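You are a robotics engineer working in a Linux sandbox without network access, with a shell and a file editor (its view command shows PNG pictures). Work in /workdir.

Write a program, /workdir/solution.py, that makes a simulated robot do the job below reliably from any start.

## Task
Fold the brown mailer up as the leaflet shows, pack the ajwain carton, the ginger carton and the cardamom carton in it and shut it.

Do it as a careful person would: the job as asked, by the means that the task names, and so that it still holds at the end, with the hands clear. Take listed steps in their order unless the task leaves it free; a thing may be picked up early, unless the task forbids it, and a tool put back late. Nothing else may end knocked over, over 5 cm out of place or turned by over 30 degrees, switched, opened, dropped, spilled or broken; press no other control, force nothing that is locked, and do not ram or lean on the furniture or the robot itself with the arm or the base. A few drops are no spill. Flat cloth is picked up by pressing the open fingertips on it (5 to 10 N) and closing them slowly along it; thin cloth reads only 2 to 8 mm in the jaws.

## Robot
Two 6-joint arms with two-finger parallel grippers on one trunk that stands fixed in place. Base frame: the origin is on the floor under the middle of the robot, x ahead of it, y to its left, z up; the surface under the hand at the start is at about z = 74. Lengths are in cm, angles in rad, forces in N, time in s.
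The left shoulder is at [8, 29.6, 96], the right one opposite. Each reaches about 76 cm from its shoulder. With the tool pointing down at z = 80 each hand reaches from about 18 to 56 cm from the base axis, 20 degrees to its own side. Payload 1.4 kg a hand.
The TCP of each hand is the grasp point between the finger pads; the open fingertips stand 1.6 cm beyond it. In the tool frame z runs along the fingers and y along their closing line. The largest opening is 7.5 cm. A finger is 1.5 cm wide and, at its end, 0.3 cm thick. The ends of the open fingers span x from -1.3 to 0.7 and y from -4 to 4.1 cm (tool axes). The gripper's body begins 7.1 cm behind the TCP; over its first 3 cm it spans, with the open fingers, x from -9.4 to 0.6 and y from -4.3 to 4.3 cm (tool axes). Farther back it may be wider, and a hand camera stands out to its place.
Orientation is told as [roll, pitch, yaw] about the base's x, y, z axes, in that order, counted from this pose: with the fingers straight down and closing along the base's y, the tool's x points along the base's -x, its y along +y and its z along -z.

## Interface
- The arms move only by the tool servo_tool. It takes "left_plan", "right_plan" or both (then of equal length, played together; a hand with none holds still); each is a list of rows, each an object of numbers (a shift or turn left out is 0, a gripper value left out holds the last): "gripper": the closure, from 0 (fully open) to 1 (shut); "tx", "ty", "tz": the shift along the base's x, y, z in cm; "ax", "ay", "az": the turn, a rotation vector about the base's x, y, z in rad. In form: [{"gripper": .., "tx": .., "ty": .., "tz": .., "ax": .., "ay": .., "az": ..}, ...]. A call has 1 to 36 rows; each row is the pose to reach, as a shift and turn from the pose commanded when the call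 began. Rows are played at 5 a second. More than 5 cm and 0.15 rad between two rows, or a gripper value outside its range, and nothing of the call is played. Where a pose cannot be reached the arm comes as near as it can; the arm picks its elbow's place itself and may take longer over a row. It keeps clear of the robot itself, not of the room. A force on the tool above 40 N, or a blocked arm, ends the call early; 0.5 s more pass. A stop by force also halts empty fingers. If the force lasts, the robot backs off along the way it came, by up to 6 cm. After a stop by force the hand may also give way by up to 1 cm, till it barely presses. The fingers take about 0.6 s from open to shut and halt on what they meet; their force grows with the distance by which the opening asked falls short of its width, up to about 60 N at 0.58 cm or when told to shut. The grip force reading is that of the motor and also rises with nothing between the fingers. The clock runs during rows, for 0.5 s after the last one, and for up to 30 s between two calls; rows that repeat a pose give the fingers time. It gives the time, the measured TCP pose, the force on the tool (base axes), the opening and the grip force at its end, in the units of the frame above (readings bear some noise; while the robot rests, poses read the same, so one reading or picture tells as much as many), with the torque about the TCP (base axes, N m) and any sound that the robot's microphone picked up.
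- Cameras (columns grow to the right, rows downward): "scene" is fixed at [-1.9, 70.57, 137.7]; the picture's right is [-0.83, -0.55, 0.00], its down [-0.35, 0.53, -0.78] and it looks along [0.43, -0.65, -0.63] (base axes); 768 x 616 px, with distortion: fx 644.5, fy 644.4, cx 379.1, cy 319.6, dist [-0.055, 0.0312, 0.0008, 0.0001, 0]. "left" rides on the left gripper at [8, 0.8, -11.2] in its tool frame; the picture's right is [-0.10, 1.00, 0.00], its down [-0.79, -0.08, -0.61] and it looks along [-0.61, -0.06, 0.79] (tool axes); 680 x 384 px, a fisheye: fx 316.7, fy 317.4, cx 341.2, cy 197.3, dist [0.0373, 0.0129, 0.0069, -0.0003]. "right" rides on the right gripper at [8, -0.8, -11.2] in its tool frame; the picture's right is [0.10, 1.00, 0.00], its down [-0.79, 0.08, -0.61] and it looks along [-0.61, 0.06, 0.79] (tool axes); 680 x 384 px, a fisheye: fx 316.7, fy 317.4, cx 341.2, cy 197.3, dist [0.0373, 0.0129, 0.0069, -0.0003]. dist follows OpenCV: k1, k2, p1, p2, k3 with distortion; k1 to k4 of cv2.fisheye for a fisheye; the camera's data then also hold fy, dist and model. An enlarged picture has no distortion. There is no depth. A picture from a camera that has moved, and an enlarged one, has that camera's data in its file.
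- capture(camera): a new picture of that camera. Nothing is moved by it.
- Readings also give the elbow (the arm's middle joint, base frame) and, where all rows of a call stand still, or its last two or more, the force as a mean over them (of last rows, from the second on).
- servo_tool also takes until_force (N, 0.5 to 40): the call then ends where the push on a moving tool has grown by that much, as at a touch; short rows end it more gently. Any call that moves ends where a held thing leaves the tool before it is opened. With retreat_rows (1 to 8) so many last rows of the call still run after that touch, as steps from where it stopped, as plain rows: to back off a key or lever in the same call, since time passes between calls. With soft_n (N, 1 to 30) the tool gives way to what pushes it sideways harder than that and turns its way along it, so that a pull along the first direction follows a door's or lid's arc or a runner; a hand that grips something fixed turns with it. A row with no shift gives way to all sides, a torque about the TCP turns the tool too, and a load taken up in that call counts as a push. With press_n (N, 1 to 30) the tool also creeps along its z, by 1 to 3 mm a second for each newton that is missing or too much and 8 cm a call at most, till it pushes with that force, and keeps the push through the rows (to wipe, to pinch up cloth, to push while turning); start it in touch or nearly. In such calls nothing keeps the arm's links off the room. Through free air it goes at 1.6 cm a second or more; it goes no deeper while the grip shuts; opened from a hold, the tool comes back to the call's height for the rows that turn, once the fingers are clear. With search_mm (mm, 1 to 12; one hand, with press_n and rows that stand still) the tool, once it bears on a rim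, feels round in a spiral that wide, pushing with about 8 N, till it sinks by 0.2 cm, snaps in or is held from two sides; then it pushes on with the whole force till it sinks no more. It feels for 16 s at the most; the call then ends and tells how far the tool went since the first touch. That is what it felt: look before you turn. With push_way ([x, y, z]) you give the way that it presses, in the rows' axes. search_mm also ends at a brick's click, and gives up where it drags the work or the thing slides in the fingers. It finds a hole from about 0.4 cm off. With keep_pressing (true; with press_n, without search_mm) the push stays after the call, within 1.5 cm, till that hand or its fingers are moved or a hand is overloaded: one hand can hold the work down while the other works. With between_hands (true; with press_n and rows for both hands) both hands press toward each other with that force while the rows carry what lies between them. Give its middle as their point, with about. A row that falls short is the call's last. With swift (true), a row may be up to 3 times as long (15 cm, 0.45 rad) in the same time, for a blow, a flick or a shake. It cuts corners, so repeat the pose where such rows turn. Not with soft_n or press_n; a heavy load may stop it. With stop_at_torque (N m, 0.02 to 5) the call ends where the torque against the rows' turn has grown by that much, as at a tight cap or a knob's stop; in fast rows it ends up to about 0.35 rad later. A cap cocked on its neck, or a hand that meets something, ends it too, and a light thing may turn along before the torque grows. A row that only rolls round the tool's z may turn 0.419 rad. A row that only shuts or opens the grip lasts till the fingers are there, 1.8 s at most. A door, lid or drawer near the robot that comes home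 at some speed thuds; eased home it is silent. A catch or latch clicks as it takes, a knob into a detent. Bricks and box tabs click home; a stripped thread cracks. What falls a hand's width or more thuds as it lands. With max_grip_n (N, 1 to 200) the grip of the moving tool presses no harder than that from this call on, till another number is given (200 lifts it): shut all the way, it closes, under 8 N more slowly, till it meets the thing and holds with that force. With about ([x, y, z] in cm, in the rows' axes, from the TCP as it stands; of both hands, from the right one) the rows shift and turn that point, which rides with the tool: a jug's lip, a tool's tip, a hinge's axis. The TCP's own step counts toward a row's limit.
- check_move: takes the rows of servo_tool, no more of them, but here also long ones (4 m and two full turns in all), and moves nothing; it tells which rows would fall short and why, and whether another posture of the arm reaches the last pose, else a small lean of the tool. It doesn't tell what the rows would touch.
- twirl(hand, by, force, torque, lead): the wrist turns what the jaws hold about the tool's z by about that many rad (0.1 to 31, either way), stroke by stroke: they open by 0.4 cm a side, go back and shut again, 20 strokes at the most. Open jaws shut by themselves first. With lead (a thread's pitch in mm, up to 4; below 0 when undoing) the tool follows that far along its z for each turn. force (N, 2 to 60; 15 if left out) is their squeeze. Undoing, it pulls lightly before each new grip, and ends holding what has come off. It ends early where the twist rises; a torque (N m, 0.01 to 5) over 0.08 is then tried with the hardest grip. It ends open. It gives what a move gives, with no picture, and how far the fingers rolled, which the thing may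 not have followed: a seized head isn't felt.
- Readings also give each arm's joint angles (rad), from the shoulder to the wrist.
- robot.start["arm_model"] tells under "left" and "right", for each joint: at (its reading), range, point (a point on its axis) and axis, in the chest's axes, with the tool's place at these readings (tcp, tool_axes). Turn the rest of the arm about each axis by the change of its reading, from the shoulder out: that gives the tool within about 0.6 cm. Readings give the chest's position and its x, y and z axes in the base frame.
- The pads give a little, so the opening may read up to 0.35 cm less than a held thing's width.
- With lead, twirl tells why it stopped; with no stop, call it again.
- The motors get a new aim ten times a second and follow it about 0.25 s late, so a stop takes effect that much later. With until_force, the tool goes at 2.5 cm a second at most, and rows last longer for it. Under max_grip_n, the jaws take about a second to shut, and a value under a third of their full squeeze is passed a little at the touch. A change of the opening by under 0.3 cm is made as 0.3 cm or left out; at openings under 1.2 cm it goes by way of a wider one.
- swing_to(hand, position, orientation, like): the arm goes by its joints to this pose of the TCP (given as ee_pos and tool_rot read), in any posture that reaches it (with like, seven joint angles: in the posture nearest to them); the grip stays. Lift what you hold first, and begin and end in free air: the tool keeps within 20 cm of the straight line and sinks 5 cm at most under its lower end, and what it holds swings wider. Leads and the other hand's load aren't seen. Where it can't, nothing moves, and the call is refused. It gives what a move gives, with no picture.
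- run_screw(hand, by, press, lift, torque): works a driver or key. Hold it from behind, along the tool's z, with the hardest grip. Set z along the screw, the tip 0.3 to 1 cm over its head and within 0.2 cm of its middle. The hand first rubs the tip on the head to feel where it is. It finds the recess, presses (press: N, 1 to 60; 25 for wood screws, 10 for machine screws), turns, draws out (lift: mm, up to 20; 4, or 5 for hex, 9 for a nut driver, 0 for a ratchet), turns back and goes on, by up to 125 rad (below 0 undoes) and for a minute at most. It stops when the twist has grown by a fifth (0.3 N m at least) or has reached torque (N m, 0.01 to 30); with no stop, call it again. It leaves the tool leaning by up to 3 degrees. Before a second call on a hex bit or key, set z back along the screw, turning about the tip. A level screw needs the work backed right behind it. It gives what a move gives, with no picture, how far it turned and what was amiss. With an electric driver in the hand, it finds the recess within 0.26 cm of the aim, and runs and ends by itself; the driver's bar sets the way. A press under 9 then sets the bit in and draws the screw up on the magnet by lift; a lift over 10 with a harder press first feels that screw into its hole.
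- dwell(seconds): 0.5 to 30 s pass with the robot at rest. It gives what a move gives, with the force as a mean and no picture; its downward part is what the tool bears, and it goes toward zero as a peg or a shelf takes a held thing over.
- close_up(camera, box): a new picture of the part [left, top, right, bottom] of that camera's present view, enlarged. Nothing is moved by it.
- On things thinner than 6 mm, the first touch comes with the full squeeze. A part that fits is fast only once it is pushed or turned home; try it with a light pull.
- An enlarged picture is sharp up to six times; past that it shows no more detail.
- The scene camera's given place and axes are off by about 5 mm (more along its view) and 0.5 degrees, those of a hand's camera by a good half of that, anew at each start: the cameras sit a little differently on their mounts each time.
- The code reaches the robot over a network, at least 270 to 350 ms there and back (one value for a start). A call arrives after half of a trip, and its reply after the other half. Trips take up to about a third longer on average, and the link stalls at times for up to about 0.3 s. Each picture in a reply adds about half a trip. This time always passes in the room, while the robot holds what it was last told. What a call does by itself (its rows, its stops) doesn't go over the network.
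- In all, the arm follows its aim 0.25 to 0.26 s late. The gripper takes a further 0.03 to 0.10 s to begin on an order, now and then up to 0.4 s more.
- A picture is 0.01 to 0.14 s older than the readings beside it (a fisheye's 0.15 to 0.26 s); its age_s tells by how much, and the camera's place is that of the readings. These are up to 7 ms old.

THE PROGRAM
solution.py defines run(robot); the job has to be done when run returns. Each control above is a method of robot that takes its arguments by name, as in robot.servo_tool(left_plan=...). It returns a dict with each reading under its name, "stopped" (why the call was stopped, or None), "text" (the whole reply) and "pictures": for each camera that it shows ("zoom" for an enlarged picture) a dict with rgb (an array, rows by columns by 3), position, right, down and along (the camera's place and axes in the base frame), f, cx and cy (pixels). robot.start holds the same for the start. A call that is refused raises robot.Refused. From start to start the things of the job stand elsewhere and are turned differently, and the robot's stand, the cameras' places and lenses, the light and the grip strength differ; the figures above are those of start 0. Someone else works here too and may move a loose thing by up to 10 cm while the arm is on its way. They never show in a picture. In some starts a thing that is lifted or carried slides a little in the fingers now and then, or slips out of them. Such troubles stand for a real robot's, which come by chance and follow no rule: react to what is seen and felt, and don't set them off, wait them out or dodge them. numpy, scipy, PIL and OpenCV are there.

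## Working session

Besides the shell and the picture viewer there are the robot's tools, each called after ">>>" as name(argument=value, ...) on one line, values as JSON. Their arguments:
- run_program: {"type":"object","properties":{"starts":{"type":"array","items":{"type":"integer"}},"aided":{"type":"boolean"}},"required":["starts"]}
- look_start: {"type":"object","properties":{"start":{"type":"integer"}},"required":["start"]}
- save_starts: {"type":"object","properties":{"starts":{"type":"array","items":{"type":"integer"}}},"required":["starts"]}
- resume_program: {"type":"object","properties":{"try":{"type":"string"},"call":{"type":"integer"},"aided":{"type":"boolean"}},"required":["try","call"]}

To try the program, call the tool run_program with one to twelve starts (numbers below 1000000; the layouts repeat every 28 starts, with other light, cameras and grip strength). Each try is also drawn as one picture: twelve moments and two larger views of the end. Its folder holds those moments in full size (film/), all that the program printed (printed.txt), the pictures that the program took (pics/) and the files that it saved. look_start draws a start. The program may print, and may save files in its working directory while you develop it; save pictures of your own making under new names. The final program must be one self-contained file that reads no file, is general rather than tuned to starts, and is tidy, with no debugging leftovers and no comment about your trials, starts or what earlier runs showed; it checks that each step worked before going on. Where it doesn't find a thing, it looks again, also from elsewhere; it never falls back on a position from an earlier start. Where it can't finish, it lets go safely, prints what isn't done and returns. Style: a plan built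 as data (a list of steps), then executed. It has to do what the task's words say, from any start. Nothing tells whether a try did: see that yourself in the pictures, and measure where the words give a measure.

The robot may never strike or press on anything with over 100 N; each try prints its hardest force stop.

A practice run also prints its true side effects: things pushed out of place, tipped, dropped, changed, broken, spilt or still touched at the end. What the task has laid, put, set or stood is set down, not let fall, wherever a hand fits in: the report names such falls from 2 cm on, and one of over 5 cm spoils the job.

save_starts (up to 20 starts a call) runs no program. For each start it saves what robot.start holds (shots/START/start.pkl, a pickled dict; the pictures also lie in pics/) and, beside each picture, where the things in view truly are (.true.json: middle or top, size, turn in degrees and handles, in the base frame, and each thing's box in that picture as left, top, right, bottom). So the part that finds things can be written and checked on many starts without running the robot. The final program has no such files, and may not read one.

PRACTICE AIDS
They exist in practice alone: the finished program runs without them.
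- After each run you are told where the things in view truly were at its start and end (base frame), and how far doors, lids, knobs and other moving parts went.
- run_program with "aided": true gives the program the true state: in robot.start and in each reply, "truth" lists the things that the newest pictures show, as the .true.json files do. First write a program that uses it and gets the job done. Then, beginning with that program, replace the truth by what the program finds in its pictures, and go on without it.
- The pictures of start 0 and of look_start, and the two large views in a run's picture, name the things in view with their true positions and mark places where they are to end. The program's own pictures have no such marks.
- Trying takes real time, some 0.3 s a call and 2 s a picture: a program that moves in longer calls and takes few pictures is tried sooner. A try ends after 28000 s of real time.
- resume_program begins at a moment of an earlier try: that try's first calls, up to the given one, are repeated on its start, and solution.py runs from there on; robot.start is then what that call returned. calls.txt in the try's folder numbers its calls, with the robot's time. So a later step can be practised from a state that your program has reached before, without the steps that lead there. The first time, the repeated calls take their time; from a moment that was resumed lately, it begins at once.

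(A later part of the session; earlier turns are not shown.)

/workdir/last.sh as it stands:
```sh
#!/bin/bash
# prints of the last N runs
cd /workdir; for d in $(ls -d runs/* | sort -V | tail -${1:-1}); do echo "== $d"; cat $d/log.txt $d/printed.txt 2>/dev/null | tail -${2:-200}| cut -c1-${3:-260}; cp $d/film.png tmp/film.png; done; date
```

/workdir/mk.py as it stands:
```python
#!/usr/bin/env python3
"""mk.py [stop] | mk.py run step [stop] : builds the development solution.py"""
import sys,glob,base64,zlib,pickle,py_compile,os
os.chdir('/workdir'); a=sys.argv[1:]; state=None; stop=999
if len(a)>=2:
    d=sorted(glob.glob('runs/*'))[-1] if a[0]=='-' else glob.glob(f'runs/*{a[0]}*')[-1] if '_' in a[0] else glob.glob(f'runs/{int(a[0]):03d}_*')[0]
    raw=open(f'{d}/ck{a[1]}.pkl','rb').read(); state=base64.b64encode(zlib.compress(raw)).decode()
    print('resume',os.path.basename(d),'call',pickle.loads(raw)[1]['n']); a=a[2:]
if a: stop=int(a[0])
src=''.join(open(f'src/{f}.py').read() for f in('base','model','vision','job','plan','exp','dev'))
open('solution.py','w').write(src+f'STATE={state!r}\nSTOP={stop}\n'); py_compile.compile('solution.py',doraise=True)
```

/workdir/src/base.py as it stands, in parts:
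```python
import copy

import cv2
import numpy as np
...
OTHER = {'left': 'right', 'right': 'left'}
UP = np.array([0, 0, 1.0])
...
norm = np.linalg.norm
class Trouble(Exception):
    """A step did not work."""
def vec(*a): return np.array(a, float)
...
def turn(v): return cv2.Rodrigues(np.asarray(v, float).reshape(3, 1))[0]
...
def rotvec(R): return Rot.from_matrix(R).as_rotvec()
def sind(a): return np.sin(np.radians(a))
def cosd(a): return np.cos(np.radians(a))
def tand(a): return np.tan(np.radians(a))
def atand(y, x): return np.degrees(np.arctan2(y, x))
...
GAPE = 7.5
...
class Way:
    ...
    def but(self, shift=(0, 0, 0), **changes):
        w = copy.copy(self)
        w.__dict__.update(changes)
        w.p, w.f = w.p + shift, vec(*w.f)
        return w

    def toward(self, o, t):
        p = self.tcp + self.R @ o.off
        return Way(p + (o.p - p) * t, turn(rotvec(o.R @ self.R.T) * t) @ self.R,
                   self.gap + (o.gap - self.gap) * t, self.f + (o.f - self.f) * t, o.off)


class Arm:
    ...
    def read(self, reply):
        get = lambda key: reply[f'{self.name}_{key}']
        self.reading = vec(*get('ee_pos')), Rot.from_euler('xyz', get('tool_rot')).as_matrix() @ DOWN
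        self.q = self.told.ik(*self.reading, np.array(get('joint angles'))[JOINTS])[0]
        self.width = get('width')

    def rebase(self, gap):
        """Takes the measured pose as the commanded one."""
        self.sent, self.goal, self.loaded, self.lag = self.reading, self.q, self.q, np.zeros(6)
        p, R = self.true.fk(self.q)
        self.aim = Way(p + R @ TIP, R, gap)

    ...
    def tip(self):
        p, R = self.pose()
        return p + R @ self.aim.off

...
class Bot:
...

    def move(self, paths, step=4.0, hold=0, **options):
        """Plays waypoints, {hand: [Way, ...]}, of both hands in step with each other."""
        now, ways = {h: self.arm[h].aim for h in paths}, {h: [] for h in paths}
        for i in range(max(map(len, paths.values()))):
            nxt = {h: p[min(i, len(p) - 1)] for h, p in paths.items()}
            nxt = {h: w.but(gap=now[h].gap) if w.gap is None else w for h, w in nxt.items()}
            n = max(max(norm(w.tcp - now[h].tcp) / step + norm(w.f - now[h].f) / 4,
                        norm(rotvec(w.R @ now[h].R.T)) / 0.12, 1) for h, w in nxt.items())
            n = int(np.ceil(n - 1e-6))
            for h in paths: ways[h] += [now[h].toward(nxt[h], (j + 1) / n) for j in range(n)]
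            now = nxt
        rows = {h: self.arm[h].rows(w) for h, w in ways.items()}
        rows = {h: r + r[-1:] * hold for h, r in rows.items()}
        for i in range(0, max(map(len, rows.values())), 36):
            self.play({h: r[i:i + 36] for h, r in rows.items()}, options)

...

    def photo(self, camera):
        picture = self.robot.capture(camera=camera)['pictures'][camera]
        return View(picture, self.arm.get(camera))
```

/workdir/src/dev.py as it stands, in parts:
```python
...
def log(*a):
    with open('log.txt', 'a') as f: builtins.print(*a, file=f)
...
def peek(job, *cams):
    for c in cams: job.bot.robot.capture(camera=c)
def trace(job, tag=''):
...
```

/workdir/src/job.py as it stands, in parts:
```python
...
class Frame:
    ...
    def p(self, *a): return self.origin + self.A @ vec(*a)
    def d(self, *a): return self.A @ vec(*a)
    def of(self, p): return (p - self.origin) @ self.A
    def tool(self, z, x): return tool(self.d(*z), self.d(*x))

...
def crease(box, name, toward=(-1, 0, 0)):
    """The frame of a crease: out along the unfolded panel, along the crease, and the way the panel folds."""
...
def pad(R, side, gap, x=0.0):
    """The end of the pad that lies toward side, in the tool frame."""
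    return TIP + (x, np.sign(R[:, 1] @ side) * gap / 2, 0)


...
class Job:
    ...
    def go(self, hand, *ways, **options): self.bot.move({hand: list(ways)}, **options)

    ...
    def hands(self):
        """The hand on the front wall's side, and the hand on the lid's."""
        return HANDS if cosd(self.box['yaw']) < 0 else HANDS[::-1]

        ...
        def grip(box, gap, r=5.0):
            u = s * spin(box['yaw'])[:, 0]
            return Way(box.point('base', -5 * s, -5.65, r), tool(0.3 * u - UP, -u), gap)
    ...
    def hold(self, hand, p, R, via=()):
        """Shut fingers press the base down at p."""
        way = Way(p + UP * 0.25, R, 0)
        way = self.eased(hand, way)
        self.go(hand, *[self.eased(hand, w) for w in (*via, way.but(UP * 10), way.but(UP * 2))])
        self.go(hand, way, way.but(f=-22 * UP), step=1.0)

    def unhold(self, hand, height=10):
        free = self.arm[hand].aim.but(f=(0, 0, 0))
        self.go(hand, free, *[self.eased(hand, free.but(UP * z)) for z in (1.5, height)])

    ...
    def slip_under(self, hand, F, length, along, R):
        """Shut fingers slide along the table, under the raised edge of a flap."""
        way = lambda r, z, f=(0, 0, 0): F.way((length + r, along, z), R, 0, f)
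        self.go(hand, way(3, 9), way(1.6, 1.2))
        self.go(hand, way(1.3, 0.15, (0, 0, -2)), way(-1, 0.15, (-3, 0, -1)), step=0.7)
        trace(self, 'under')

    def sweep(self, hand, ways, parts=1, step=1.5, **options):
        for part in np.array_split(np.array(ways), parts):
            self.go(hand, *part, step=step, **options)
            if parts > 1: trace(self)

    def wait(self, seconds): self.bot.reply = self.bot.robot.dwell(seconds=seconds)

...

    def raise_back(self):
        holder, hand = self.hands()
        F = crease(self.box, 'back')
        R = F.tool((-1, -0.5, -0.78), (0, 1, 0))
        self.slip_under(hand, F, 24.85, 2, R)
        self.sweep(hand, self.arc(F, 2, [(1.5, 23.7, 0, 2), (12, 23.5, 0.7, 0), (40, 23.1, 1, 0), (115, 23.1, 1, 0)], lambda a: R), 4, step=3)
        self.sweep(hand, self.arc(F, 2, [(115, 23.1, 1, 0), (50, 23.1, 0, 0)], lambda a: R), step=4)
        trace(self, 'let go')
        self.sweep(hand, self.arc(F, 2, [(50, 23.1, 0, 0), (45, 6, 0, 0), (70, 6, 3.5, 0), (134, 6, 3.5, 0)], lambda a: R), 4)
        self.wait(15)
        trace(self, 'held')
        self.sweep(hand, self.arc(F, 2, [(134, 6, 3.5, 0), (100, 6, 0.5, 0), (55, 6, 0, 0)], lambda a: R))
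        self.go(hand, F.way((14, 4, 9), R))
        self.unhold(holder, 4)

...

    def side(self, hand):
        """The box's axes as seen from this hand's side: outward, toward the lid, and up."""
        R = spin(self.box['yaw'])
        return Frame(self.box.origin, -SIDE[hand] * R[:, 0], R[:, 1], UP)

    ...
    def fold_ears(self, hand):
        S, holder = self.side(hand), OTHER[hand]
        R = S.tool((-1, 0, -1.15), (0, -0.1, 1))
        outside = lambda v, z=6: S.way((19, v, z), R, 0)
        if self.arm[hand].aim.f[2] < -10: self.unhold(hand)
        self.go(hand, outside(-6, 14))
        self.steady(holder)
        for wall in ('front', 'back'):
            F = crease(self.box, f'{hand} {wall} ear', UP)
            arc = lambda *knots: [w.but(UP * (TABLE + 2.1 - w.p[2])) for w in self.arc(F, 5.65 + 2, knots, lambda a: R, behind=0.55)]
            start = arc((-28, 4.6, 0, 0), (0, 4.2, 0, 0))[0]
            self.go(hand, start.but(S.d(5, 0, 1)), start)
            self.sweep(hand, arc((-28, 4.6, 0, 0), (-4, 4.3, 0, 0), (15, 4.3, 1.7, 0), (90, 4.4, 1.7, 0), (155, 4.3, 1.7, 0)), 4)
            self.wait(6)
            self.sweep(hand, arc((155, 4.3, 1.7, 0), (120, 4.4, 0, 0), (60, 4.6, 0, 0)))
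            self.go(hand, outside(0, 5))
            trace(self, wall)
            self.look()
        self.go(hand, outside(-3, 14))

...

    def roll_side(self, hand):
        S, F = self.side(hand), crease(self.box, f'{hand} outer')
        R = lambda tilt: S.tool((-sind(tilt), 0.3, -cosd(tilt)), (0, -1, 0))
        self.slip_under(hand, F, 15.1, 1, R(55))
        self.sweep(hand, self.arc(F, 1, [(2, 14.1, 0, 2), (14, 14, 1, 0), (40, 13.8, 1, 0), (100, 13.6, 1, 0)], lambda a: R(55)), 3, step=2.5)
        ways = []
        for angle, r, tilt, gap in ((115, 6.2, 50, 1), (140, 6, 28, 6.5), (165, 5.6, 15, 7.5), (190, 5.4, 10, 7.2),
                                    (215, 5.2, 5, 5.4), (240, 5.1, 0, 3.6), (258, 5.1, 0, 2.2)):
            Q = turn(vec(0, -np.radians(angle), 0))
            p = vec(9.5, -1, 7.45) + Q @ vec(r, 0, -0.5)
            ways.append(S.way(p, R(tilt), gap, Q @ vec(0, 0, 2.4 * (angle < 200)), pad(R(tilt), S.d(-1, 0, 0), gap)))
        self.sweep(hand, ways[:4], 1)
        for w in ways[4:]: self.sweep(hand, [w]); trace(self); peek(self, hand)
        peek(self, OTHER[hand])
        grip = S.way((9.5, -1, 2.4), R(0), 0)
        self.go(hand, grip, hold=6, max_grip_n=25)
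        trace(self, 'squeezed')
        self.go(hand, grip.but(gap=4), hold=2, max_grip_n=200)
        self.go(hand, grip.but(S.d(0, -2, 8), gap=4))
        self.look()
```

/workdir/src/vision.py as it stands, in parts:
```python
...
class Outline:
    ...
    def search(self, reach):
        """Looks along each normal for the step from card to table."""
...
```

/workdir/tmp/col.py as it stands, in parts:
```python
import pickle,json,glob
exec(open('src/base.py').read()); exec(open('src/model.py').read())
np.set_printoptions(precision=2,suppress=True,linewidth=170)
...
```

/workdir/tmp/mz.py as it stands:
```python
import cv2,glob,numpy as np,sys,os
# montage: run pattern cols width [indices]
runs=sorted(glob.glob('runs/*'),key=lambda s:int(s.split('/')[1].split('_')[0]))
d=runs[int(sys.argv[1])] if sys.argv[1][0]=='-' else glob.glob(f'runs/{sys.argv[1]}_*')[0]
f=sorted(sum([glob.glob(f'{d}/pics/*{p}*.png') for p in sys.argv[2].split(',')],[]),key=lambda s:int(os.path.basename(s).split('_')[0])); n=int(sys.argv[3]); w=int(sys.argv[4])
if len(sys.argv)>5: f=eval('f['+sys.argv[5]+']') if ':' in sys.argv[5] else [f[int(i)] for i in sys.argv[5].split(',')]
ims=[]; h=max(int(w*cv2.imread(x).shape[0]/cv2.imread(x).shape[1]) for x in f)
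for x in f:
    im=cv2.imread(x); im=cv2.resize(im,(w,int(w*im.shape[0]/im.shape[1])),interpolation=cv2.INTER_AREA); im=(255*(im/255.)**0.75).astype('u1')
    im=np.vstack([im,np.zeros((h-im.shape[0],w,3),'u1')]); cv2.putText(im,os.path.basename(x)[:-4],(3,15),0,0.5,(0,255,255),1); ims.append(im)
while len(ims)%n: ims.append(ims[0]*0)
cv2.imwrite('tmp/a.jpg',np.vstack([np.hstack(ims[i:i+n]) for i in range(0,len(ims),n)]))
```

View /workdir/tmp/a.jpg

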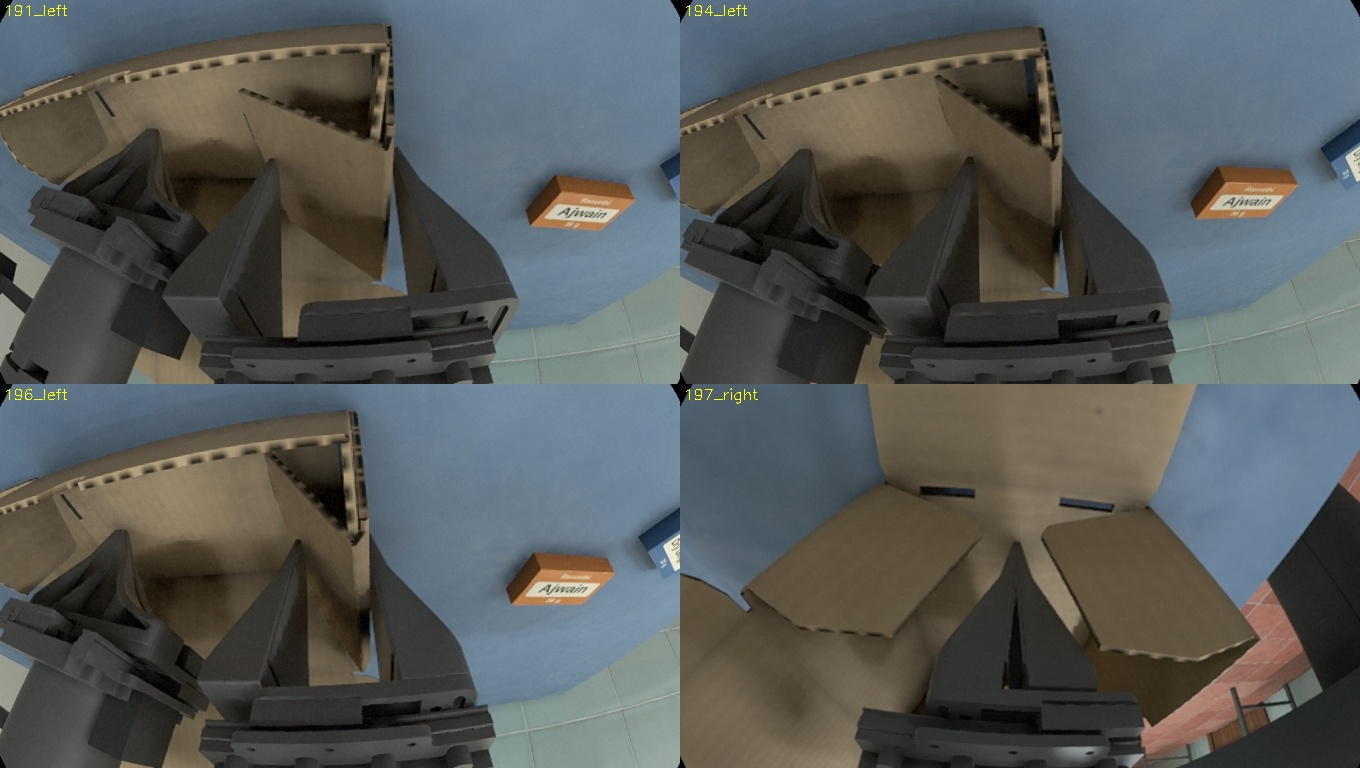

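```bash
cd /workdir; grep -l "F=1[456]" runs/0[23]*/log.txt; for f in $(grep -l "F=1[456]" runs/0[23]*/log.txt); do echo $f; grep -B1 -A3 "F=1[3456]" $f | cut -c1-200; done | head -60
```

```text
runs/031_start23/log.txt
runs/039_start23/log.txt
runs/031_start23/log.txt
FAIL Trouble("a move ended early: ['right hand out of reach, approached as far as the arm can: row 1 (row 1: the arm would meet the other arm; short by 0.7 cm and 0.0 rad)']")
  fail M0,0.1 y0 F=14 |l -1.4,-1.1,-0.3 e0.0,0.0,0.0 P0,0,0 |r -1.1,-9.1,2.8 e0.0,0.0,0.0 P0,0,0
runs/039_start23/log.txt
up 0 a=143.7 tip r 6.22 w -0.21 y 2.91 P 0.5 13.2 -0.2 cf 1.2 13.8 -1.4
   F=144 lfe=-18 rfe=-18 |r -2.9,-0.8,4.0 e0.1,-0.1,0.5 P0,8,-10
down a=78.8 tip r 4.69 w -3.40 y 3.02 P -0.2 -0.8 0.6 cf 0.9 0.1 0.7
up 0 a=160.1 tip r 6.69 w -0.27 y 2.82 P 1.2 19.9 -0.4 cf 2.0 17.4 -0.6
   M0,0.1 y0 F=160 lfe=-72 rfe=-72 |r -2.8,0.5,2.7 e0.2,0.4,1.0 P0,8,-18
down a=87.4 tip r 4.34 w -4.05 y 3.05 P 0.5 -1.3 0.5 cf -2.9 -0.8 0.1
later a=87.4 tip r 4.34 w -4.05 y 3.05 P 0.5 -1.3 0.5 cf -0.9 0.1 0.8
  end F=87 lfe=-36 rfe=-36 |r -3.0,-9.9,4.3 e0,0,-0.2 P-0,-1,0
```

```bash
cd /workdir; python3 - <<'E'
s=open('src/job.py').read()
a=s.index("    def raise_back(self):")
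b=s.index("    def side(self, hand):")
s=s[:a]+'''    def overfold(self, hand, F, along, R, angle):
        """A fingertip behind a wall takes it on, past upright, holds it there till the crease has set, and lets it back."""
        arc = lambda *knots: self.arc(F, along, knots, lambda a: R)
        far = (angle, 6.1, np.interp(angle, (128, 144, 160), (3.5, 12, 19)), 0)
        ways = arc((70, 6, 3.5, 0), (128, 6.1, 3.5, 0), far)
        self.sweep(hand, ways)
        trace(self, 'over')
        way = ways[-1]
        for _ in range(3):
            r, _, z = F.of(self.arm[hand].tip())
            short = angle - 3 - atand(z, r)
            if abs(short) < 1.5: break
            way = way.but(f=way.f * (1 + np.clip(0.5 * short / norm(way.f), -0.3, 0.3)))
            self.go(hand, way, hold=2)
            trace(self, f'short {short:.1f}')
        self.wait(12)
        self.sweep(hand, arc(far, (128, 6.1, 3.5, 0), (100, 6, 0.5, 0), (60, 6, 0, 0)))
        self.go(hand, F.way((12, along + 1, 8), R))

    def raise_back(self):
        holder, hand = self.hands()
        F = crease(self.box, 'back')
        R = F.tool((-1, -0.5, -0.78), (0, 1, 0))
        arc = lambda *knots: self.arc(F, 2, knots, lambda a: R)
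        self.slip_under(hand, F, 24.85, 2, R)
        self.sweep(hand, arc((1.5, 23.7, 0, 2), (12, 23.5, 0.7, 0), (40, 23.1, 1, 0), (115, 23.1, 1, 0), (50, 23.1, 0, 0)), step=3.5)
        self.sweep(hand, arc((50, 23.1, 0, 0), (45, 6, 0, 0), (70, 6, 3.5, 0)), step=2.5)
        self.overfold(hand, F, 2, R, 153)
        self.unhold(holder, 4)

    def raise_front(self):
        hand, holder = self.hands()
        F = crease(self.box, 'front')
        R, upright = F.tool((-1, -0.15, -0.7), (0, 1, 0)), F.tool((0, 0, -1), (0, 1, 0))
        self.go(hand, F.way((10, 3, 8), R))
        self.hold(holder, F.p(-8.2, -3, 0), upright, [F.way(p, upright) for p in ((-25, 17, 20), (-5, 17, 20), (-5.5, 4, 13))])
        trace(self, 'holds')
        self.slip_under(hand, F, 7.25, 3, R)
        self.sweep(hand, self.arc(F, 3, [(6, 6.2, 1, 3), (25, 6.1, 4.5, 3), (50, 6, 3.5, 0), (70, 6, 3.5, 0)], lambda a: R))
        self.overfold(hand, F, 3, R, 153)
        self.unhold(holder)
        self.look()

'''+s[b:]
s=s.replace("start = arc((-28, 4.6, 0, 0), (0, 4.2, 0, 0))[0]","begin = (self.box[f'{hand} {wall} ear'] - 28, 4.6, 0, 0)\n            start = arc(begin, (0, 4.2, 0, 0))[0]")
s=s.replace("arc((-28, 4.6, 0, 0), (-4, 4.3, 0, 0), (15, 4.3, 1.7, 0), (90, 4.4, 1.7, 0), (155, 4.3, 1.7, 0)), 4)","arc(begin, (begin[0] + 24, 4.3, 0, 0), (15, 4.3, 1.7, 0), (90, 4.4, 1.7, 0), (150, 4.3, 1.7, 0)), 3)")
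s=s.replace("arc((155, 4.3, 1.7, 0), (120","arc((150, 4.3, 1.7, 0), (120").replace("self.wait(6)","self.wait(4)")
s=s.replace("self.go(hand, start.but(S.d(5, 0, 1)), start)","self.go(hand, start.but(S.d(7, 0, 1)), start)")
s=s.replace("        self.sweep(hand, ways[:4], 1)\n        for w in ways[4:]: self.sweep(hand, [w]); trace(self); peek(self, hand)\n        peek(self, OTHER[hand])\n","        self.sweep(hand, ways[:4], 1)\n        for w in ways[4:]: self.sweep(hand, [w]); trace(self)\n        peek(self, hand)\n")
open('src/job.py','w').write(s)
E
./mk.py 40 4
```

```text
resume 040_start23 call 54
```

>>> resume_program(try="040_start23", call=54, aided=true)

```text
start 23: the program ran to its end; ended at 365 s after 87 calls; force stops 0; side effects: mailer is still touched; mailer left side is still touched; mailer left inner is still touched; picture: runs/051_start23/film.png
truly, at the start (base frame, cm): brown mailer middle [43.7, -6.1, 74.1], turned -81.0 degrees; ajwain carton middle [53.4, 18.2, 74.8], turned 136.0 degrees; brown mailer inside top [44.1, -6.0, 74.3], turned -81.0 degrees; ginger carton middle [44.7, 37.7, 74.8], turned 56.0 degrees; cardamom carton middle [42.5, -41.9, 74.8], turned -119.0 degrees; brown mailer left front ear middle [32.7, 4.3, 74.1], turned to -0.0 degrees (shut 90.0, open 0.0); brown mailer left inner wall middle [40.3, 15.1, 74.1], turned to 0.0 degrees (shut 90.0, open 0.0); brown mailer left wall top middle [40.9, 11.2, 74.1], turned to 0.0 degrees (shut 90.0, open 0.0); brown mailer left outer wall middle [41.6, 7.3, 74.1], turned to -0.0 degrees (shut 90.0, open 0.0); brown mailer front wall middle [34.6, -7.6, 74.1], turned to 0.0 degrees (shut 90.0, open 0.0); brown mailer right front ear middle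 [36.6, -19.4, 74.1], turned to -0.0 degrees (shut 90.0, open 0.0); brown mailer right outer wall middle [45.9, -19.4, 74.1], turned to -0.0 degrees (shut 90.0, open 0.0); brown mailer left back ear middle [50.8, 7.3, 74.1], turned to 0.0 degrees (shut 90.0, open 0.0); brown mailer right wall top middle [46.6, -23.3, 74.1], turned to 0.0 degrees (shut 90.0, open 0.0); brown mailer right inner wall middle [47.2, -27.2, 74.1], turned to 0.0 degrees (shut 90.0, open 0.0); brown mailer back wall middle [52.9, -4.6, 74.1], turned to -0.0 degrees (shut 90.0, open 0.0)
truly, at the end (base frame, cm): brown mailer middle [40.6, 0.2, 74.2], turned -90.0 degrees; ajwain carton middle [48.8, 29.3, 74.8], turned 79.0 degrees; brown mailer inside top [41.0, 0.2, 74.3], turned -90.0 degrees; ginger carton middle [44.7, 37.7, 74.8], turned 56.0 degrees; cardamom carton middle [42.5, -41.9, 74.8], turned -119.0 degrees; brown mailer left inner wall middle [40.6, 8.5, 78.6], turned to 123.7 degrees (shut 90.0, open 0.0); brown mailer left outer wall middle [40.6, 10.0, 77.8], turned to 90.3 degrees (shut 90.0, open 0.0); brown mailer left front ear middle [37.1, 9.7, 77.9], turned to 90.7 degrees (shut 90.0, open 0.0); brown mailer left wall top middle [40.6, 9.8, 81.7], turned to 38.2 degrees (shut 90.0, open 0.0); brown mailer right front ear middle [37.1, -9.2, 77.9], turned to 91.0 degrees (shut 90.0, open 0.0); brown mailer left back ear middle [44.5, 9.7, 78.1], turned to 89.9 degrees (shut 90.0, open 0.0); brown mailer right back ear middle [44.5, -9.3, 78.1], turned to 88.6 degrees (shut 90.0, open 0.0); brown mailer right outer wall middle [40.6, -13.3, 74.2], turned to 0.0 degrees (shut 90.0, open 0.0); brown mailer front wall middle [34.6, 0.2, 77.8], turned to 84.3 degrees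 (shut 90.0, open 0.0); brown mailer back wall middle [47.0, 0.2, 77.7], turned to 78.8 degrees (shut 90.0, open 0.0); brown mailer right wall top middle [40.6, -17.3, 74.2], turned to 0.1 degrees (shut 90.0, open 0.0)
truly, parts that move: brown mailer left front ear turns from 90 (shut) to 0 (open) degrees: -0 at the start, -69.5 to 160.9 on the way, 90.7 at the end; brown mailer left inner wall turns from 90 (shut) to 0 (open) degrees: 0 at the start, 0 to 126.4 on the way, 123.7 at the end; brown mailer left wall top turns from 90 (shut) to 0 (open) degrees: 0 at the start, -0.7 to 38.2 on the way, 38.2 at the end; brown mailer left outer wall turns from 90 (shut) to 0 (open) degrees: -0 at the start, -0.1 to 90.4 on the way, 90.3 at the end; brown mailer front wall turns from 90 (shut) to 0 (open) degrees: 0 at the start, 0 to 158.8 on the way, 84.3 at the end; brown mailer right front ear turns from 90 (shut) to 0 (open) degrees: -0 at the start, -69.5 to 156.1 on the way, 91 at the end; brown mailer right outer wall turns from 90 (shut) to 0 (open) degrees: -0 at the start, -0 to 0.1 on the way, 0 at the end; brown mailer left back ear turns from 90 (shut) to 0 (open) degrees: 0 at the start, -70.9 to 154.5 on the way, 89.9 at the end
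```

```bash
cd /workdir; ./last.sh 1 80 | grep -v look
```

```text
== runs/051_start23
[4] raise_back  call 54 t=110
  under |l -2.1,29.6,0.3 e-0.1,0.1,0 P0,-3,-2 |r 1.7,-0.8,0.5 e-0.3,0.0,0.1 P-0,-0,-23
  over M0.0,-0.1 y0 B=146 Lid=-18 Tk=16 lbe=-23 rbe=-23 |l -2.2,0.8,3.8 e-0.2,0.5,0.6 P2,-11,-18 |r 1.8,-0.9,0.5 e-0.2,-0.1,0.1 P-0,0,-24
  short 6.7 B=151 Lid=-25 lbe=-42 rbe=-42 |l -2.2,0.5,3.4 e-0.2,0.1,0.2 P1,-11,-20
  short 2.0 B=159 Lid=-35 lbe=-70 rbe=-70 rw=-4 |l -2.2,0.2,2.7 e-0.2,-0.2,-0.5 P-1,-8,-18
  short -5.2
  end B=94 Lid=-17 Tk=12 lbe=-40 rbe=-40 rw=-1 |l -3.0,17.6,7.7 e0.0,0,-0.4 P-0,1,1 |r 1.9,-0.8,4.6 e-0.1,0.1,0.2 P0,1,-2
[5] raise_front  call 66 t=154
  holds B=81 lbe=-39 |l 3.1,2.4,0.4 e0.1,-0.1,0.0 P-0,0,-22 |r -3.1,-15.6,8.1 e-0.1,0.1,0 P-0,-3,2
  under F=14 |r -2.8,-11.7,0.2 e0.2,0.2,-0.1 P0,2,-0
  over F=150 lfe=-36 rfe=-36 |r -3.0,-0.5,3.5 e0.0,-0.2,0.3 P0,12,-18
  short 2.7 F=159 lfe=-70 rfe=-70 |r -2.9,-0.1,2.7 e0.1,0.2,-0.5 P-0,3,-12
  short -5.5
  short -4.9 F=158 lfe=-69 rfe=-69 |r -2.9,-0.2,2.8 e0.1,0.1,-0.4 P-1,1,-8
  end M0.0,0.0 y0 F=94 lfe=-38 rfe=-38 |l 2.9,2.8,10.0 e0,0.1,-0.4 P-0,0,1 |r -4.0,-17.7,8.2 e0.1,-0.2,0.0 P1,4,-2
[6] turn_to_face  call 80 t=201
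  gripped |l -4.9,-5.8,4.9 e0.1,-0.2,-0.1 P0,-0,-0 w1.78 |r 5.3,-29.6,22.0 e-0.1,0.0,0 P-0,-0,-0
  turned M-3.4,6.0 y-66 F=89 |l -10.6,8.1,4.9 e0.2,0.0,-0.1 P-0,0,1 w0.26
  end M0.0,0.0 y0 |l -4.9,-5.8,9.9 e-0.1,0.1,-0.1 P0,0,-1
[7] fold_ears ['right'] call 86 t=215
   F=94 rfe=4 |l -5.9,-0.2,0.4 e0.1,0.1,0 P-0,-0,-22 |r 13.9,-5.7,2.1 e0.1,0.5,0 P-1,1,-0
   F=92 rfe=79 |r 11.1,-1.4,2.3 e-0.1,0.1,0.2 P-2,1,-0
   F=86 rfe=156 |r 6.0,-3.6,1.9 e-0.1,-0.5,-0.2 P-1,-0,-0
  front rfe=91 |r 19.1,-0.1,4.6 e0.1,-0.1,-0.4 P-0,-0,0
   M0.0,-0.1 y0 B=88 rbe=8 |r 13.7,5.9,1.7 e-0.1,-0.6,-0.4 P0,-1,1
   rbe=80 |r 11.0,1.6,2.0 e-0.2,-0.3,-0.1 P-1,-0,-0
   B=81 rbe=152 rw=-3 |r 6.2,3.6,2.2 e0.2,0.2,0.1 P-2,2,-1
  back rbe=89 |r 19.1,-0.3,4.7 e0.1,-0.3,-0.3 P-0,0,-0
  end M0.0,0.0 y0 rw=-1 |r 18.9,-2.9,13.8 e-0.1,0,-0.2 P1,-0,1
[8] fold_ears ['left'] call 104 t=265
   F=92 lfe=5 |l -13.8,-5.7,2.1 e0.0,0.6,0.0 P-0,1,0 |r 6.0,-0.4,0.5 e0.0,-0.1,0.1 P0,-0,-22
   lfe=82 |l -11.0,-1.5,2.2 e0.2,0.2,0.1 P1,0,-0
   F=85 lfe=161 |l -6.0,-3.9,1.8 e0.1,-0.7,-0.3 P-0,-1,0
  front lfe=94 |l -18.9,0,4.7 e0.1,0,-0.3 P-1,-1,1
   B=91 lbe=7 |l -13.5,6.1,2.1 e0.3,-0.4,0 P-1,-1,0
   lbe=83 |l -10.9,1.7,1.9 e0.2,-0.2,-0.2 P1,-0,0
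   B=78 lbe=154 |l -6.0,3.9,2.3 e0.1,0.5,0.2 P0,0,0
  back lbe=90 |l -18.9,-0.2,4.8 e0.1,-0.2,-0.2 P-0,0,0
  end |l -19.0,-3.2,13.7 e0.0,-0.2,-0.3 P-0,-0,0
[9] start_side ['left'] call 123 t=325
  pinched 7.06 |l -18.9,-2.9,0.2 e-0.1,0.1,-0.1 P-0,-0,-19 w7.06
  prised li=36 |l -18.2,-3.2,0.4 e-0.3,-0.2,0.1 P0,0,-21 w7.03
  end li=12 |l -17.7,-3.0,10.1 e0.2,0,-0.2 P-1,0,2
[10] roll_side ['left'] call 131 t=345
  under lo=1 lt=1 li=16 |l -23.4,-1.5,0.1 e0.5,-0.5,-0.2 P1,1,1
   lo=15 lt=6 li=24 |l -22.2,-1.1,6.1 e0.2,-0.1,-0.1 P-0,0,1
   lo=50 lt=7 li=25 |l -16.4,-0.9,12.2 e0.1,0.1,0 P1,-0,0
   lo=86 |l -7.8,-1.1,13.6 e0,-0.1,0 P1,0,-1
   lo=90 lt=12 li=111 |l -4.6,-1.0,5.1 e0.3,0,0.2 P0,1,-2
   lfe=91 lt=19 li=126 |l -6.4,-0.7,3.9 e0.1,0.3,0.6 P1,1,-4
FAIL Trouble('a move ended early: stopped in row 1 (left hand): the held thing left the tool; the commanded pose is now the measured one')
  fail lt=38 li=124 |l -9.0,-0.7,3.6 e0.0,0.0,0.0 P0,0,0 |r 5.8,0.0,1.0 e-0.2,0.3,0.6 P-0,-0,-24
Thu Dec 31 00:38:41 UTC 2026
```

```bash
cd /workdir; python3 - <<'E'
s=open('src/base.py').read()
a=s.index("    def move(self, paths")
b=s.index("    def photo(self")
s=s[:a]+'''    def move(self, paths, step=4.0, hold=0, carrying=False, **options):
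        """Plays waypoints, {hand: [Way, ...]}, of both hands in step with each other."""
        now, ways = {h: self.arm[h].aim for h in paths}, {h: [] for h in paths}
        for i in range(max(map(len, paths.values()))):
            nxt = {h: p[min(i, len(p) - 1)] for h, p in paths.items()}
            nxt = {h: w.but(gap=now[h].gap) if w.gap is None else w for h, w in nxt.items()}
            n = max(max(norm(w.tcp - now[h].tcp) / step + norm(w.f - now[h].f) / 4,
                        norm(rotvec(w.R @ now[h].R.T)) / 0.12, 1) for h, w in nxt.items())
            n = int(np.ceil(n - 1e-6))
            for h in paths: ways[h] += [now[h].toward(nxt[h], (j + 1) / n) for j in range(n)]
            now = nxt
        rows = {h: self.arm[h].rows(w) for h, w in ways.items()}
        rows = {h: r + r[-1:] * hold for h, r in rows.items()}
        done, total = 0, max(map(len, rows.values()))
        while done < total:
            stop = self.play({h: r[done:done + 36] for h, r in rows.items()}, options)
            if not stop:
                done += 36
                continue
            log('STOP', stop[:150])
            pressing = {h: [a.aim] for h, a in self.arm.items() if h not in paths and a.aim.f.any()}
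            for arm in self.arm.values(): arm.rebase(arm.aim.gap)
            if pressing: self.move(pressing)
            if carrying or 'left the tool' not in stop: raise Trouble(f'a move ended early: {stop}')
            done = min(done + int(re.search(r'row (\\d+)', stop)[1]), total - 1)
            return self.move({h: [row[1] for row in r[done:]] for h, r in rows.items()}, step, **options)

    def play(self, rows, options):
        """One call of the servo; returns why it ended early, if it did."""
        plans = {}
        for h, part in rows.items():
            p0, R0 = self.arm[h].sent
            plans[h + '_plan'] = [
                dict(zip(('tx', 'ty', 'tz', 'ax', 'ay', 'az', 'gripper'),
                         map(float, (*(p - p0), *rotvec(R @ R0.T), np.clip(1 - w.gap / GAPE, 0, 1)))))
                for (p, R), w, *_ in part]
        try:
            self.reply = self.robot.servo_tool(**plans, **options)
        except self.robot.Refused as why:
            raise Trouble(f'a move was refused: {why}')
        for arm in self.arm.values(): arm.read(self.reply)
        for h, part in rows.items():
            arm = self.arm[h]
            arm.sent, arm.aim, arm.goal, arm.loaded, arm.lag = part[-1]
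        if not self.reply['stopped']:
            short = [f'{k}: {v}' for k, v in self.reply.items() if 'out of reach' in k]
            if short:
                for h in rows: self.arm[h].rebase(self.arm[h].aim.gap)
                raise Trouble(f'a move fell short: {short}')
        return self.reply['stopped']

'''+s[b:]
s=s.replace("import copy\n","import copy\nimport re\n")
open('src/base.py','w').write(s)
s=open('src/job.py').read()
s=s.replace("p = vec(9.5, -1, 7.45) + Q @ vec(r, 0, -0.5)","p = vec(9.5, -1, 7.8) + Q @ vec(r, 0, -0.5)")
s=s.replace("""((115, 6.2, 50, 1), (140, 6, 28, 6.5), (165, 5.6, 15, 7.5), (190, 5.4, 10, 7.2),
                                    (215, 5.2, 5, 5.4), (240, 5.1, 0, 3.6), (258, 5.1, 0, 2.2))""","""((115, 5.9, 50, 1), (140, 5.7, 28, 6.5), (165, 5.5, 15, 7.5), (190, 5.4, 10, 7.2),
                                    (215, 5.4, 5, 5.4), (238, 5.5, 0, 3.8), (255, 5.6, 0, 2.4))""")
s=s.replace("""        self.go(hand, grip, hold=6, max_grip_n=25)
        trace(self, 'squeezed')
""","""        self.go(hand, grip, hold=6, max_grip_n=20)
        trace(self, 'squeezed')
        self.go(hand, grip.but(f=-8 * UP), hold=6, max_grip_n=40)
        trace(self, 'squeezed')
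        peek(self, hand)
""")
open('src/job.py','w').write(s)
E
./mk.py 51 10
```

```text
resume 051_start23 call 131
```

>>> resume_program(try="051_start23", call=131, aided=true)

```text
start 23: the program ran to its end; ended at 376 s after 18 calls; force stops 0; side effects: mailer is still touched; picture: runs/052_start23/film.png
truly, at the start (base frame, cm): brown mailer middle [43.7, -6.1, 74.1], turned -81.0 degrees; ajwain carton middle [53.4, 18.2, 74.8], turned 136.0 degrees; brown mailer inside top [44.1, -6.0, 74.3], turned -81.0 degrees; ginger carton middle [44.7, 37.7, 74.8], turned 56.0 degrees; cardamom carton middle [42.5, -41.9, 74.8], turned -119.0 degrees; brown mailer left front ear middle [32.7, 4.3, 74.1], turned to -0.0 degrees (shut 90.0, open 0.0); brown mailer left inner wall middle [40.3, 15.1, 74.1], turned to 0.0 degrees (shut 90.0, open 0.0); brown mailer left wall top middle [40.9, 11.2, 74.1], turned to 0.0 degrees (shut 90.0, open 0.0); brown mailer left outer wall middle [41.6, 7.3, 74.1], turned to -0.0 degrees (shut 90.0, open 0.0); brown mailer front wall middle [34.6, -7.6, 74.1], turned to 0.0 degrees (shut 90.0, open 0.0); brown mailer right front ear middle [36.6, -19.4, 74.1], turned to -0.0 degrees (shut 90.0, open 0.0); brown mailer right outer wall middle [45.9, -19.4, 74.1], turned to -0.0 degrees (shut 90.0, open 0.0); brown mailer left back ear middle [50.8, 7.3, 74.1], turned to 0.0 degrees (shut 90.0, open 0.0); brown mailer right wall top middle [46.6, -23.3, 74.1], turned to 0.0 degrees (shut 90.0, open 0.0); brown mailer right inner wall middle [47.2, -27.2, 74.1], turned to 0.0 degrees (shut 90.0, open 0.0); brown mailer back wall middle [52.9, -4.6, 74.1], turned to -0.0 degrees (shut 90.0, open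 0.0)
truly, at the end (base frame, cm): brown mailer middle [40.6, 0.2, 74.1], turned -90.0 degrees; ajwain carton middle [48.8, 29.3, 74.8], turned 79.0 degrees; ginger carton middle [44.7, 37.7, 74.8], turned 56.0 degrees; cardamom carton middle [42.5, -41.9, 74.8], turned -119.0 degrees; brown mailer right front ear middle [37.2, -9.2, 77.9], turned to 91.0 degrees (shut 90.0, open 0.0); brown mailer left inner wall middle [40.6, 11.5, 82.2], turned to 72.0 degrees (shut 90.0, open 0.0); brown mailer right back ear middle [44.4, -9.3, 78.1], turned to 88.6 degrees (shut 90.0, open 0.0); brown mailer right outer wall middle [40.6, -13.3, 74.2], turned to 0.0 degrees (shut 90.0, open 0.0); brown mailer left front ear middle [37.1, 9.7, 77.9], turned to 90.0 degrees (shut 90.0, open 0.0); brown mailer left wall top middle [40.6, 14.7, 80.2], turned to 29.0 degrees (shut 90.0, open 0.0); brown mailer front wall middle [34.6, 0.2, 77.8], turned to 84.4 degrees (shut 90.0, open 0.0); brown mailer back wall middle [46.9, 0.2, 77.8], turned to 79.9 degrees (shut 90.0, open 0.0); brown mailer left outer wall middle [40.6, 12.3, 77.0], turned to 51.3 degrees (shut 90.0, open 0.0); brown mailer left back ear middle [44.4, 9.8, 78.1], turned to 87.7 degrees (shut 90.0, open 0.0); brown mailer right wall top middle [40.7, -17.3, 74.2], turned to 0.1 degrees (shut 90.0, open 0.0); brown mailer left lid wing middle [50.1, 11.6, 86.1], turned to 0.1 degrees (shut 90.0, open 0.0)
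truly, parts that move: brown mailer left front ear turns from 90 (shut) to 0 (open) degrees: -0 at the start, -69.5 to 160.9 on the way, 90 at the end; brown mailer left inner wall turns from 90 (shut) to 0 (open) degrees: 0 at the start, 0 to 131.1 on the way, 72 at the end; brown mailer left wall top turns from 90 (shut) to 0 (open) degrees: 0 at the start, -0.7 to 57 on the way, 29 at the end; brown mailer left outer wall turns from 90 (shut) to 0 (open) degrees: -0 at the start, -0.1 to 90.4 on the way, 51.3 at the end; brown mailer front wall turns from 90 (shut) to 0 (open) degrees: 0 at the start, 0 to 158.8 on the way, 84.4 at the end; brown mailer right front ear turns from 90 (shut) to 0 (open) degrees: -0 at the start, -69.5 to 156.1 on the way, 91 at the end; brown mailer right outer wall turns from 90 (shut) to 0 (open) degrees: -0 at the start, -0 to 0.1 on the way, 0 at the end; brown mailer left back ear turns from 90 (shut) to 0 (open) degrees: 0 at the start, -70.9 to 154.5 on the way, 87.7 at the end
```

```bash
cd /workdir; ./last.sh 1 12 | grep -v look;  python3 tmp/mz.py -1 left 2 680 -2:
```

```text
== runs/052_start23
  under lo=1 lt=1 li=16 |l -23.5,-1.6,0.1 e0.5,-0.6,-0.2 P1,-0,0
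   lo=15 lt=6 li=24 |l -22.2,-1.1,6.1 e0.2,-0.1,-0.1 P-0,-0,1
   lo=50 li=26 |l -16.4,-0.9,12.1 e0.1,0.1,-0.1 P1,-0,0
   lo=86 |l -7.8,-1.2,13.5 e0,-0.2,-0.1 P2,0,-1
   lo=90 lt=12 li=109 |l -4.6,-1.1,5.3 e0.2,-0.1,0.2 P0,1,-2
   lfe=92 li=131 |l -6.2,-0.9,3.9 e-0.1,0.1,0.5 P1,1,-3 w3.63
STOP stopped in row 1 (left hand): the held thing left the tool; the commanded pose is now the measured one
   lfe=91 lt=38 li=124 |l -7.6,-0.8,3.2 e0,0.2,0.7 P1,1,-4
  squeezed lt=51 |l -9.5,-0.7,2.9 e0.0,0.3,0.5 P0,1,-3 w1.22
  squeezed B=80 lt=57 li=122
  end lbe=88 lo=51 lt=29 li=72 |l -9.5,-2.9,10.0 e0.0,0.1,-0.4 P-0,-0,2
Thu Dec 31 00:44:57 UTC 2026
```

View /workdir/tmp/a.jpg

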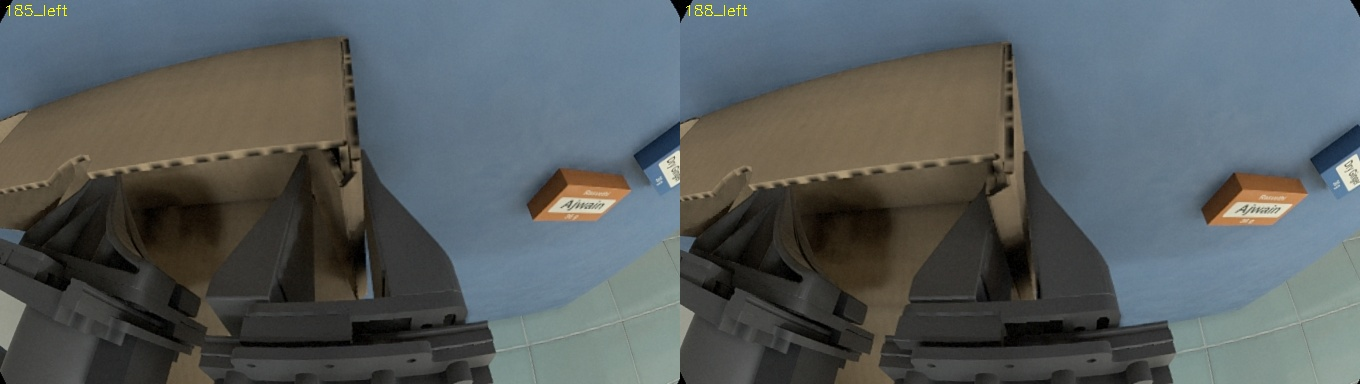

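```bash
cd /workdir; python3 - <<'E'
s=open('src/job.py').read()
a=s.index("    def roll_side(self, hand):")
s=s[:a]+'''    def roll_side(self, hand):
        S, F, v = self.side(hand), crease(self.box, f'{hand} outer'), 2.8
        R = lambda tilt, lean=40: S.tool((-sind(tilt), tand(lean), -cosd(tilt)), (0, -1, 0))
        self.slip_under(hand, F, 15.1, -v, R(55, 17))
        self.sweep(hand, self.arc(F, -v, [(2, 14.1, 0, 2), (14, 14, 1, 0), (40, 13.8, 1, 0), (100, 13.6, 1, 0)],
                                  lambda a: R(55, np.interp(a, (15, 70), (17, 40)))), step=2.5)
        trace(self, 'up')
        ways = []
        for angle, r, tilt, gap in ((115, 5.9, 50, 1), (140, 5.7, 28, 6.5), (165, 5.5, 15, 7.5), (190, 5.5, 10, 7.2),
                                    (215, 5.5, 5, 5.6), (238, 5.6, 0, 4), (255, 5.7, 0, 2.6)):
            Q = turn(vec(0, -np.radians(angle), 0))
            p = vec(9.5, v, 7.9) + Q @ vec(r, 0, -0.5)
            ways.append(S.way(p, R(tilt), gap, Q @ vec(0, 0, 2.4 * (angle < 200)), pad(R(tilt), S.d(-1, 0, 0), gap)))
        self.sweep(hand, ways[:4])
        for w in ways[4:]: self.sweep(hand, [w]); trace(self)
        grip = S.way((9.5, v, 2.2), R(0), 0)
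        self.go(hand, grip, hold=6, max_grip_n=8)
        trace(self, 'squeezed')
        for z, f in ((1.8, 8), (1.4, 16), (1.2, 24), (1.2, 30)):
            self.go(hand, S.way((9.5, v, z), R(0), 0, (0, 0, -f)), hold=2)
            trace(self, 'pressed')
        peek(self, hand)
        self.go(hand, grip)
        self.go(hand, grip.but(gap=4), hold=2, max_grip_n=200)
        self.go(hand, grip.but(S.d(0, -3, 8), gap=4))
        self.look()
'''
open('src/job.py','w').write(s)
E
./mk.py 51 10
```

```text
resume 051_start23 call 131
```

>>> resume_program(try="051_start23", call=131, aided=true)

```text
start 23: the program ran to its end; ended at 378 s after 16 calls; force stops 0; side effects: mailer is still touched; mailer left side is still touched; mailer left inner is still touched; mailer left roll is still touched; picture: runs/053_start23/film.png
truly, at the start (base frame, cm): brown mailer middle [43.7, -6.1, 74.1], turned -81.0 degrees; ajwain carton middle [53.4, 18.2, 74.8], turned 136.0 degrees; brown mailer inside top [44.1, -6.0, 74.3], turned -81.0 degrees; ginger carton middle [44.7, 37.7, 74.8], turned 56.0 degrees; cardamom carton middle [42.5, -41.9, 74.8], turned -119.0 degrees; brown mailer left front ear middle [32.7, 4.3, 74.1], turned to -0.0 degrees (shut 90.0, open 0.0); brown mailer left inner wall middle [40.3, 15.1, 74.1], turned to 0.0 degrees (shut 90.0, open 0.0); brown mailer left wall top middle [40.9, 11.2, 74.1], turned to 0.0 degrees (shut 90.0, open 0.0); brown mailer left outer wall middle [41.6, 7.3, 74.1], turned to -0.0 degrees (shut 90.0, open 0.0); brown mailer front wall middle [34.6, -7.6, 74.1], turned to 0.0 degrees (shut 90.0, open 0.0); brown mailer right front ear middle [36.6, -19.4, 74.1], turned to -0.0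 degrees (shut 90.0, open 0.0); brown mailer right outer wall middle [45.9, -19.4, 74.1], turned to -0.0 degrees (shut 90.0, open 0.0); brown mailer left back ear middle [50.8, 7.3, 74.1], turned to 0.0 degrees (shut 90.0, open 0.0); brown mailer right wall top middle [46.6, -23.3, 74.1], turned to 0.0 degrees (shut 90.0, open 0.0); brown mailer right inner wall middle [47.2, -27.2, 74.1], turned to 0.0 degrees (shut 90.0, open 0.0); brown mailer back wall middle [52.9, -4.6, 74.1], turned to -0.0 degrees (shut 90.0, open 0.0)
truly, at the end (base frame, cm): brown mailer middle [40.7, 0.2, 74.1], turned -90.0 degrees; ajwain carton middle [48.8, 29.3, 74.8], turned 79.0 degrees; ginger carton middle [44.7, 37.7, 74.8], turned 56.0 degrees; cardamom carton middle [42.5, -41.9, 74.8], turned -119.0 degrees; brown mailer left back ear middle [44.4, 9.7, 78.0], turned to 90.0 degrees (shut 90.0, open 0.0); brown mailer left outer wall middle [40.7, 10.0, 77.8], turned to 90.3 degrees (shut 90.0, open 0.0); brown mailer left inner wall middle [40.7, 9.3, 78.2], turned to 120.7 degrees (shut 90.0, open 0.0); brown mailer left wall top middle [40.7, 9.7, 81.6], turned to 57.4 degrees (shut 90.0, open 0.0); brown mailer right front ear middle [37.2, -9.2, 77.9], turned to 91.0 degrees (shut 90.0, open 0.0); brown mailer right back ear middle [44.4, -9.3, 78.0], turned to 88.6 degrees (shut 90.0, open 0.0); brown mailer left front ear middle [37.2, 9.7, 77.9], turned to 89.9 degrees (shut 90.0, open 0.0); brown mailer right outer wall middle [40.7, -13.3, 74.2], turned to 0.1 degrees (shut 90.0, open 0.0); brown mailer front wall middle [34.7, 0.2, 77.8], turned to 84.4 degrees (shut 90.0, open 0.0); brown mailer back wall middle [46.9, 0.2, 77.8], turned to 80.6 degrees (shut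 90.0, open 0.0); brown mailer right wall top middle [40.7, -17.3, 74.2], turned to 0.1 degrees (shut 90.0, open 0.0); brown mailer left lid wing middle [50.0, 11.6, 86.2], turned to 0.1 degrees (shut 90.0, open 0.0)
truly, parts that move: brown mailer left front ear turns from 90 (shut) to 0 (open) degrees: -0 at the start, -0 to 93.9 on the way, 89.9 at the end; brown mailer left inner wall turns from 90 (shut) to 0 (open) degrees: 0 at the start, 0 to 131.1 on the way, 120.7 at the end; brown mailer left wall top turns from 90 (shut) to 0 (open) degrees: 0 at the start, -0.7 to 57.4 on the way, 57.4 at the end; brown mailer left outer wall turns from 90 (shut) to 0 (open) degrees: -0 at the start, -0 to 90.4 on the way, 90.3 at the end; brown mailer front wall turns from 90 (shut) to 0 (open) degrees: 0 at the start, 0 to 84.4 on the way, 84.4 at the end; brown mailer right front ear turns from 90 (shut) to 0 (open) degrees: -0 at the start, -0 to 91 on the way, 91 at the end; brown mailer right outer wall turns from 90 (shut) to 0 (open) degrees: -0 at the start, -0 to 0.1 on the way, 0.1 at the end; brown mailer left back ear turns from 90 (shut) to 0 (open) degrees: 0 at the start, 0 to 90.1 on the way, 90 at the end
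```

```bash
cd /workdir; ./last.sh 1 16 | grep -v look;  python3 tmp/mz.py -1 left,zoom 2 680 -2:
```

```text
== runs/053_start23
[10] roll_side ['left'] call 131 t=345
  under li=16 |l -23.5,2.4,0.1 e0.4,-0.4,-0.2 P1,-0,0
  up lo=87 lt=8 li=27 |l -7.5,2.9,13.6 e0.2,0.1,0.0 P0,-0,-0
   lo=90 lt=12 li=110 |l -4.5,3.1,5.5 e0.2,0.3,0.3 P0,0,-1
   lfe=92 lt=13 li=131 |l -6.0,3.3,4.0 e0.1,0.5,0.5 P1,1,-2 w3.83
STOP stopped in row 1 (left hand): the held thing left the tool; the commanded pose is now the measured one
   M0,0.1 y0 lfe=91 lt=35 li=124 |l -7.4,3.5,3.5 e0.1,0.7,0.9 P1,2,-5
  squeezed lfe=90 lt=45 li=123 |l -9.2,3.6,3.1 e0.3,0.8,0.9 P0,0,-3 w1.78
  pressed lt=47 |l -8.9,3.6,2.6 e0.6,0.8,0.8 P-0,-0,-9 w1.82
  pressed B=80 lt=49 li=122 |l -9.2,3.4,2.3 e0.3,0.6,0.9 P0,1,-18 w1.62
  pressed lt=53 |l -9.2,3.3,2.0 e0.3,0.5,0.8 P0,1,-27 w1.39
STOP stopped in row 4 (left hand): the arm was blocked; the commanded pose is now the measured one
FAIL Trouble('a move ended early: stopped in row 4 (left hand): the arm was blocked; the commanded pose is now the measured one')
  fail B=80 lt=57 li=121 |l -9.4,3.4,2.4 e0.0,0.0,0 P-0,-0,1 w1.02
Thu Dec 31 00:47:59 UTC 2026
```

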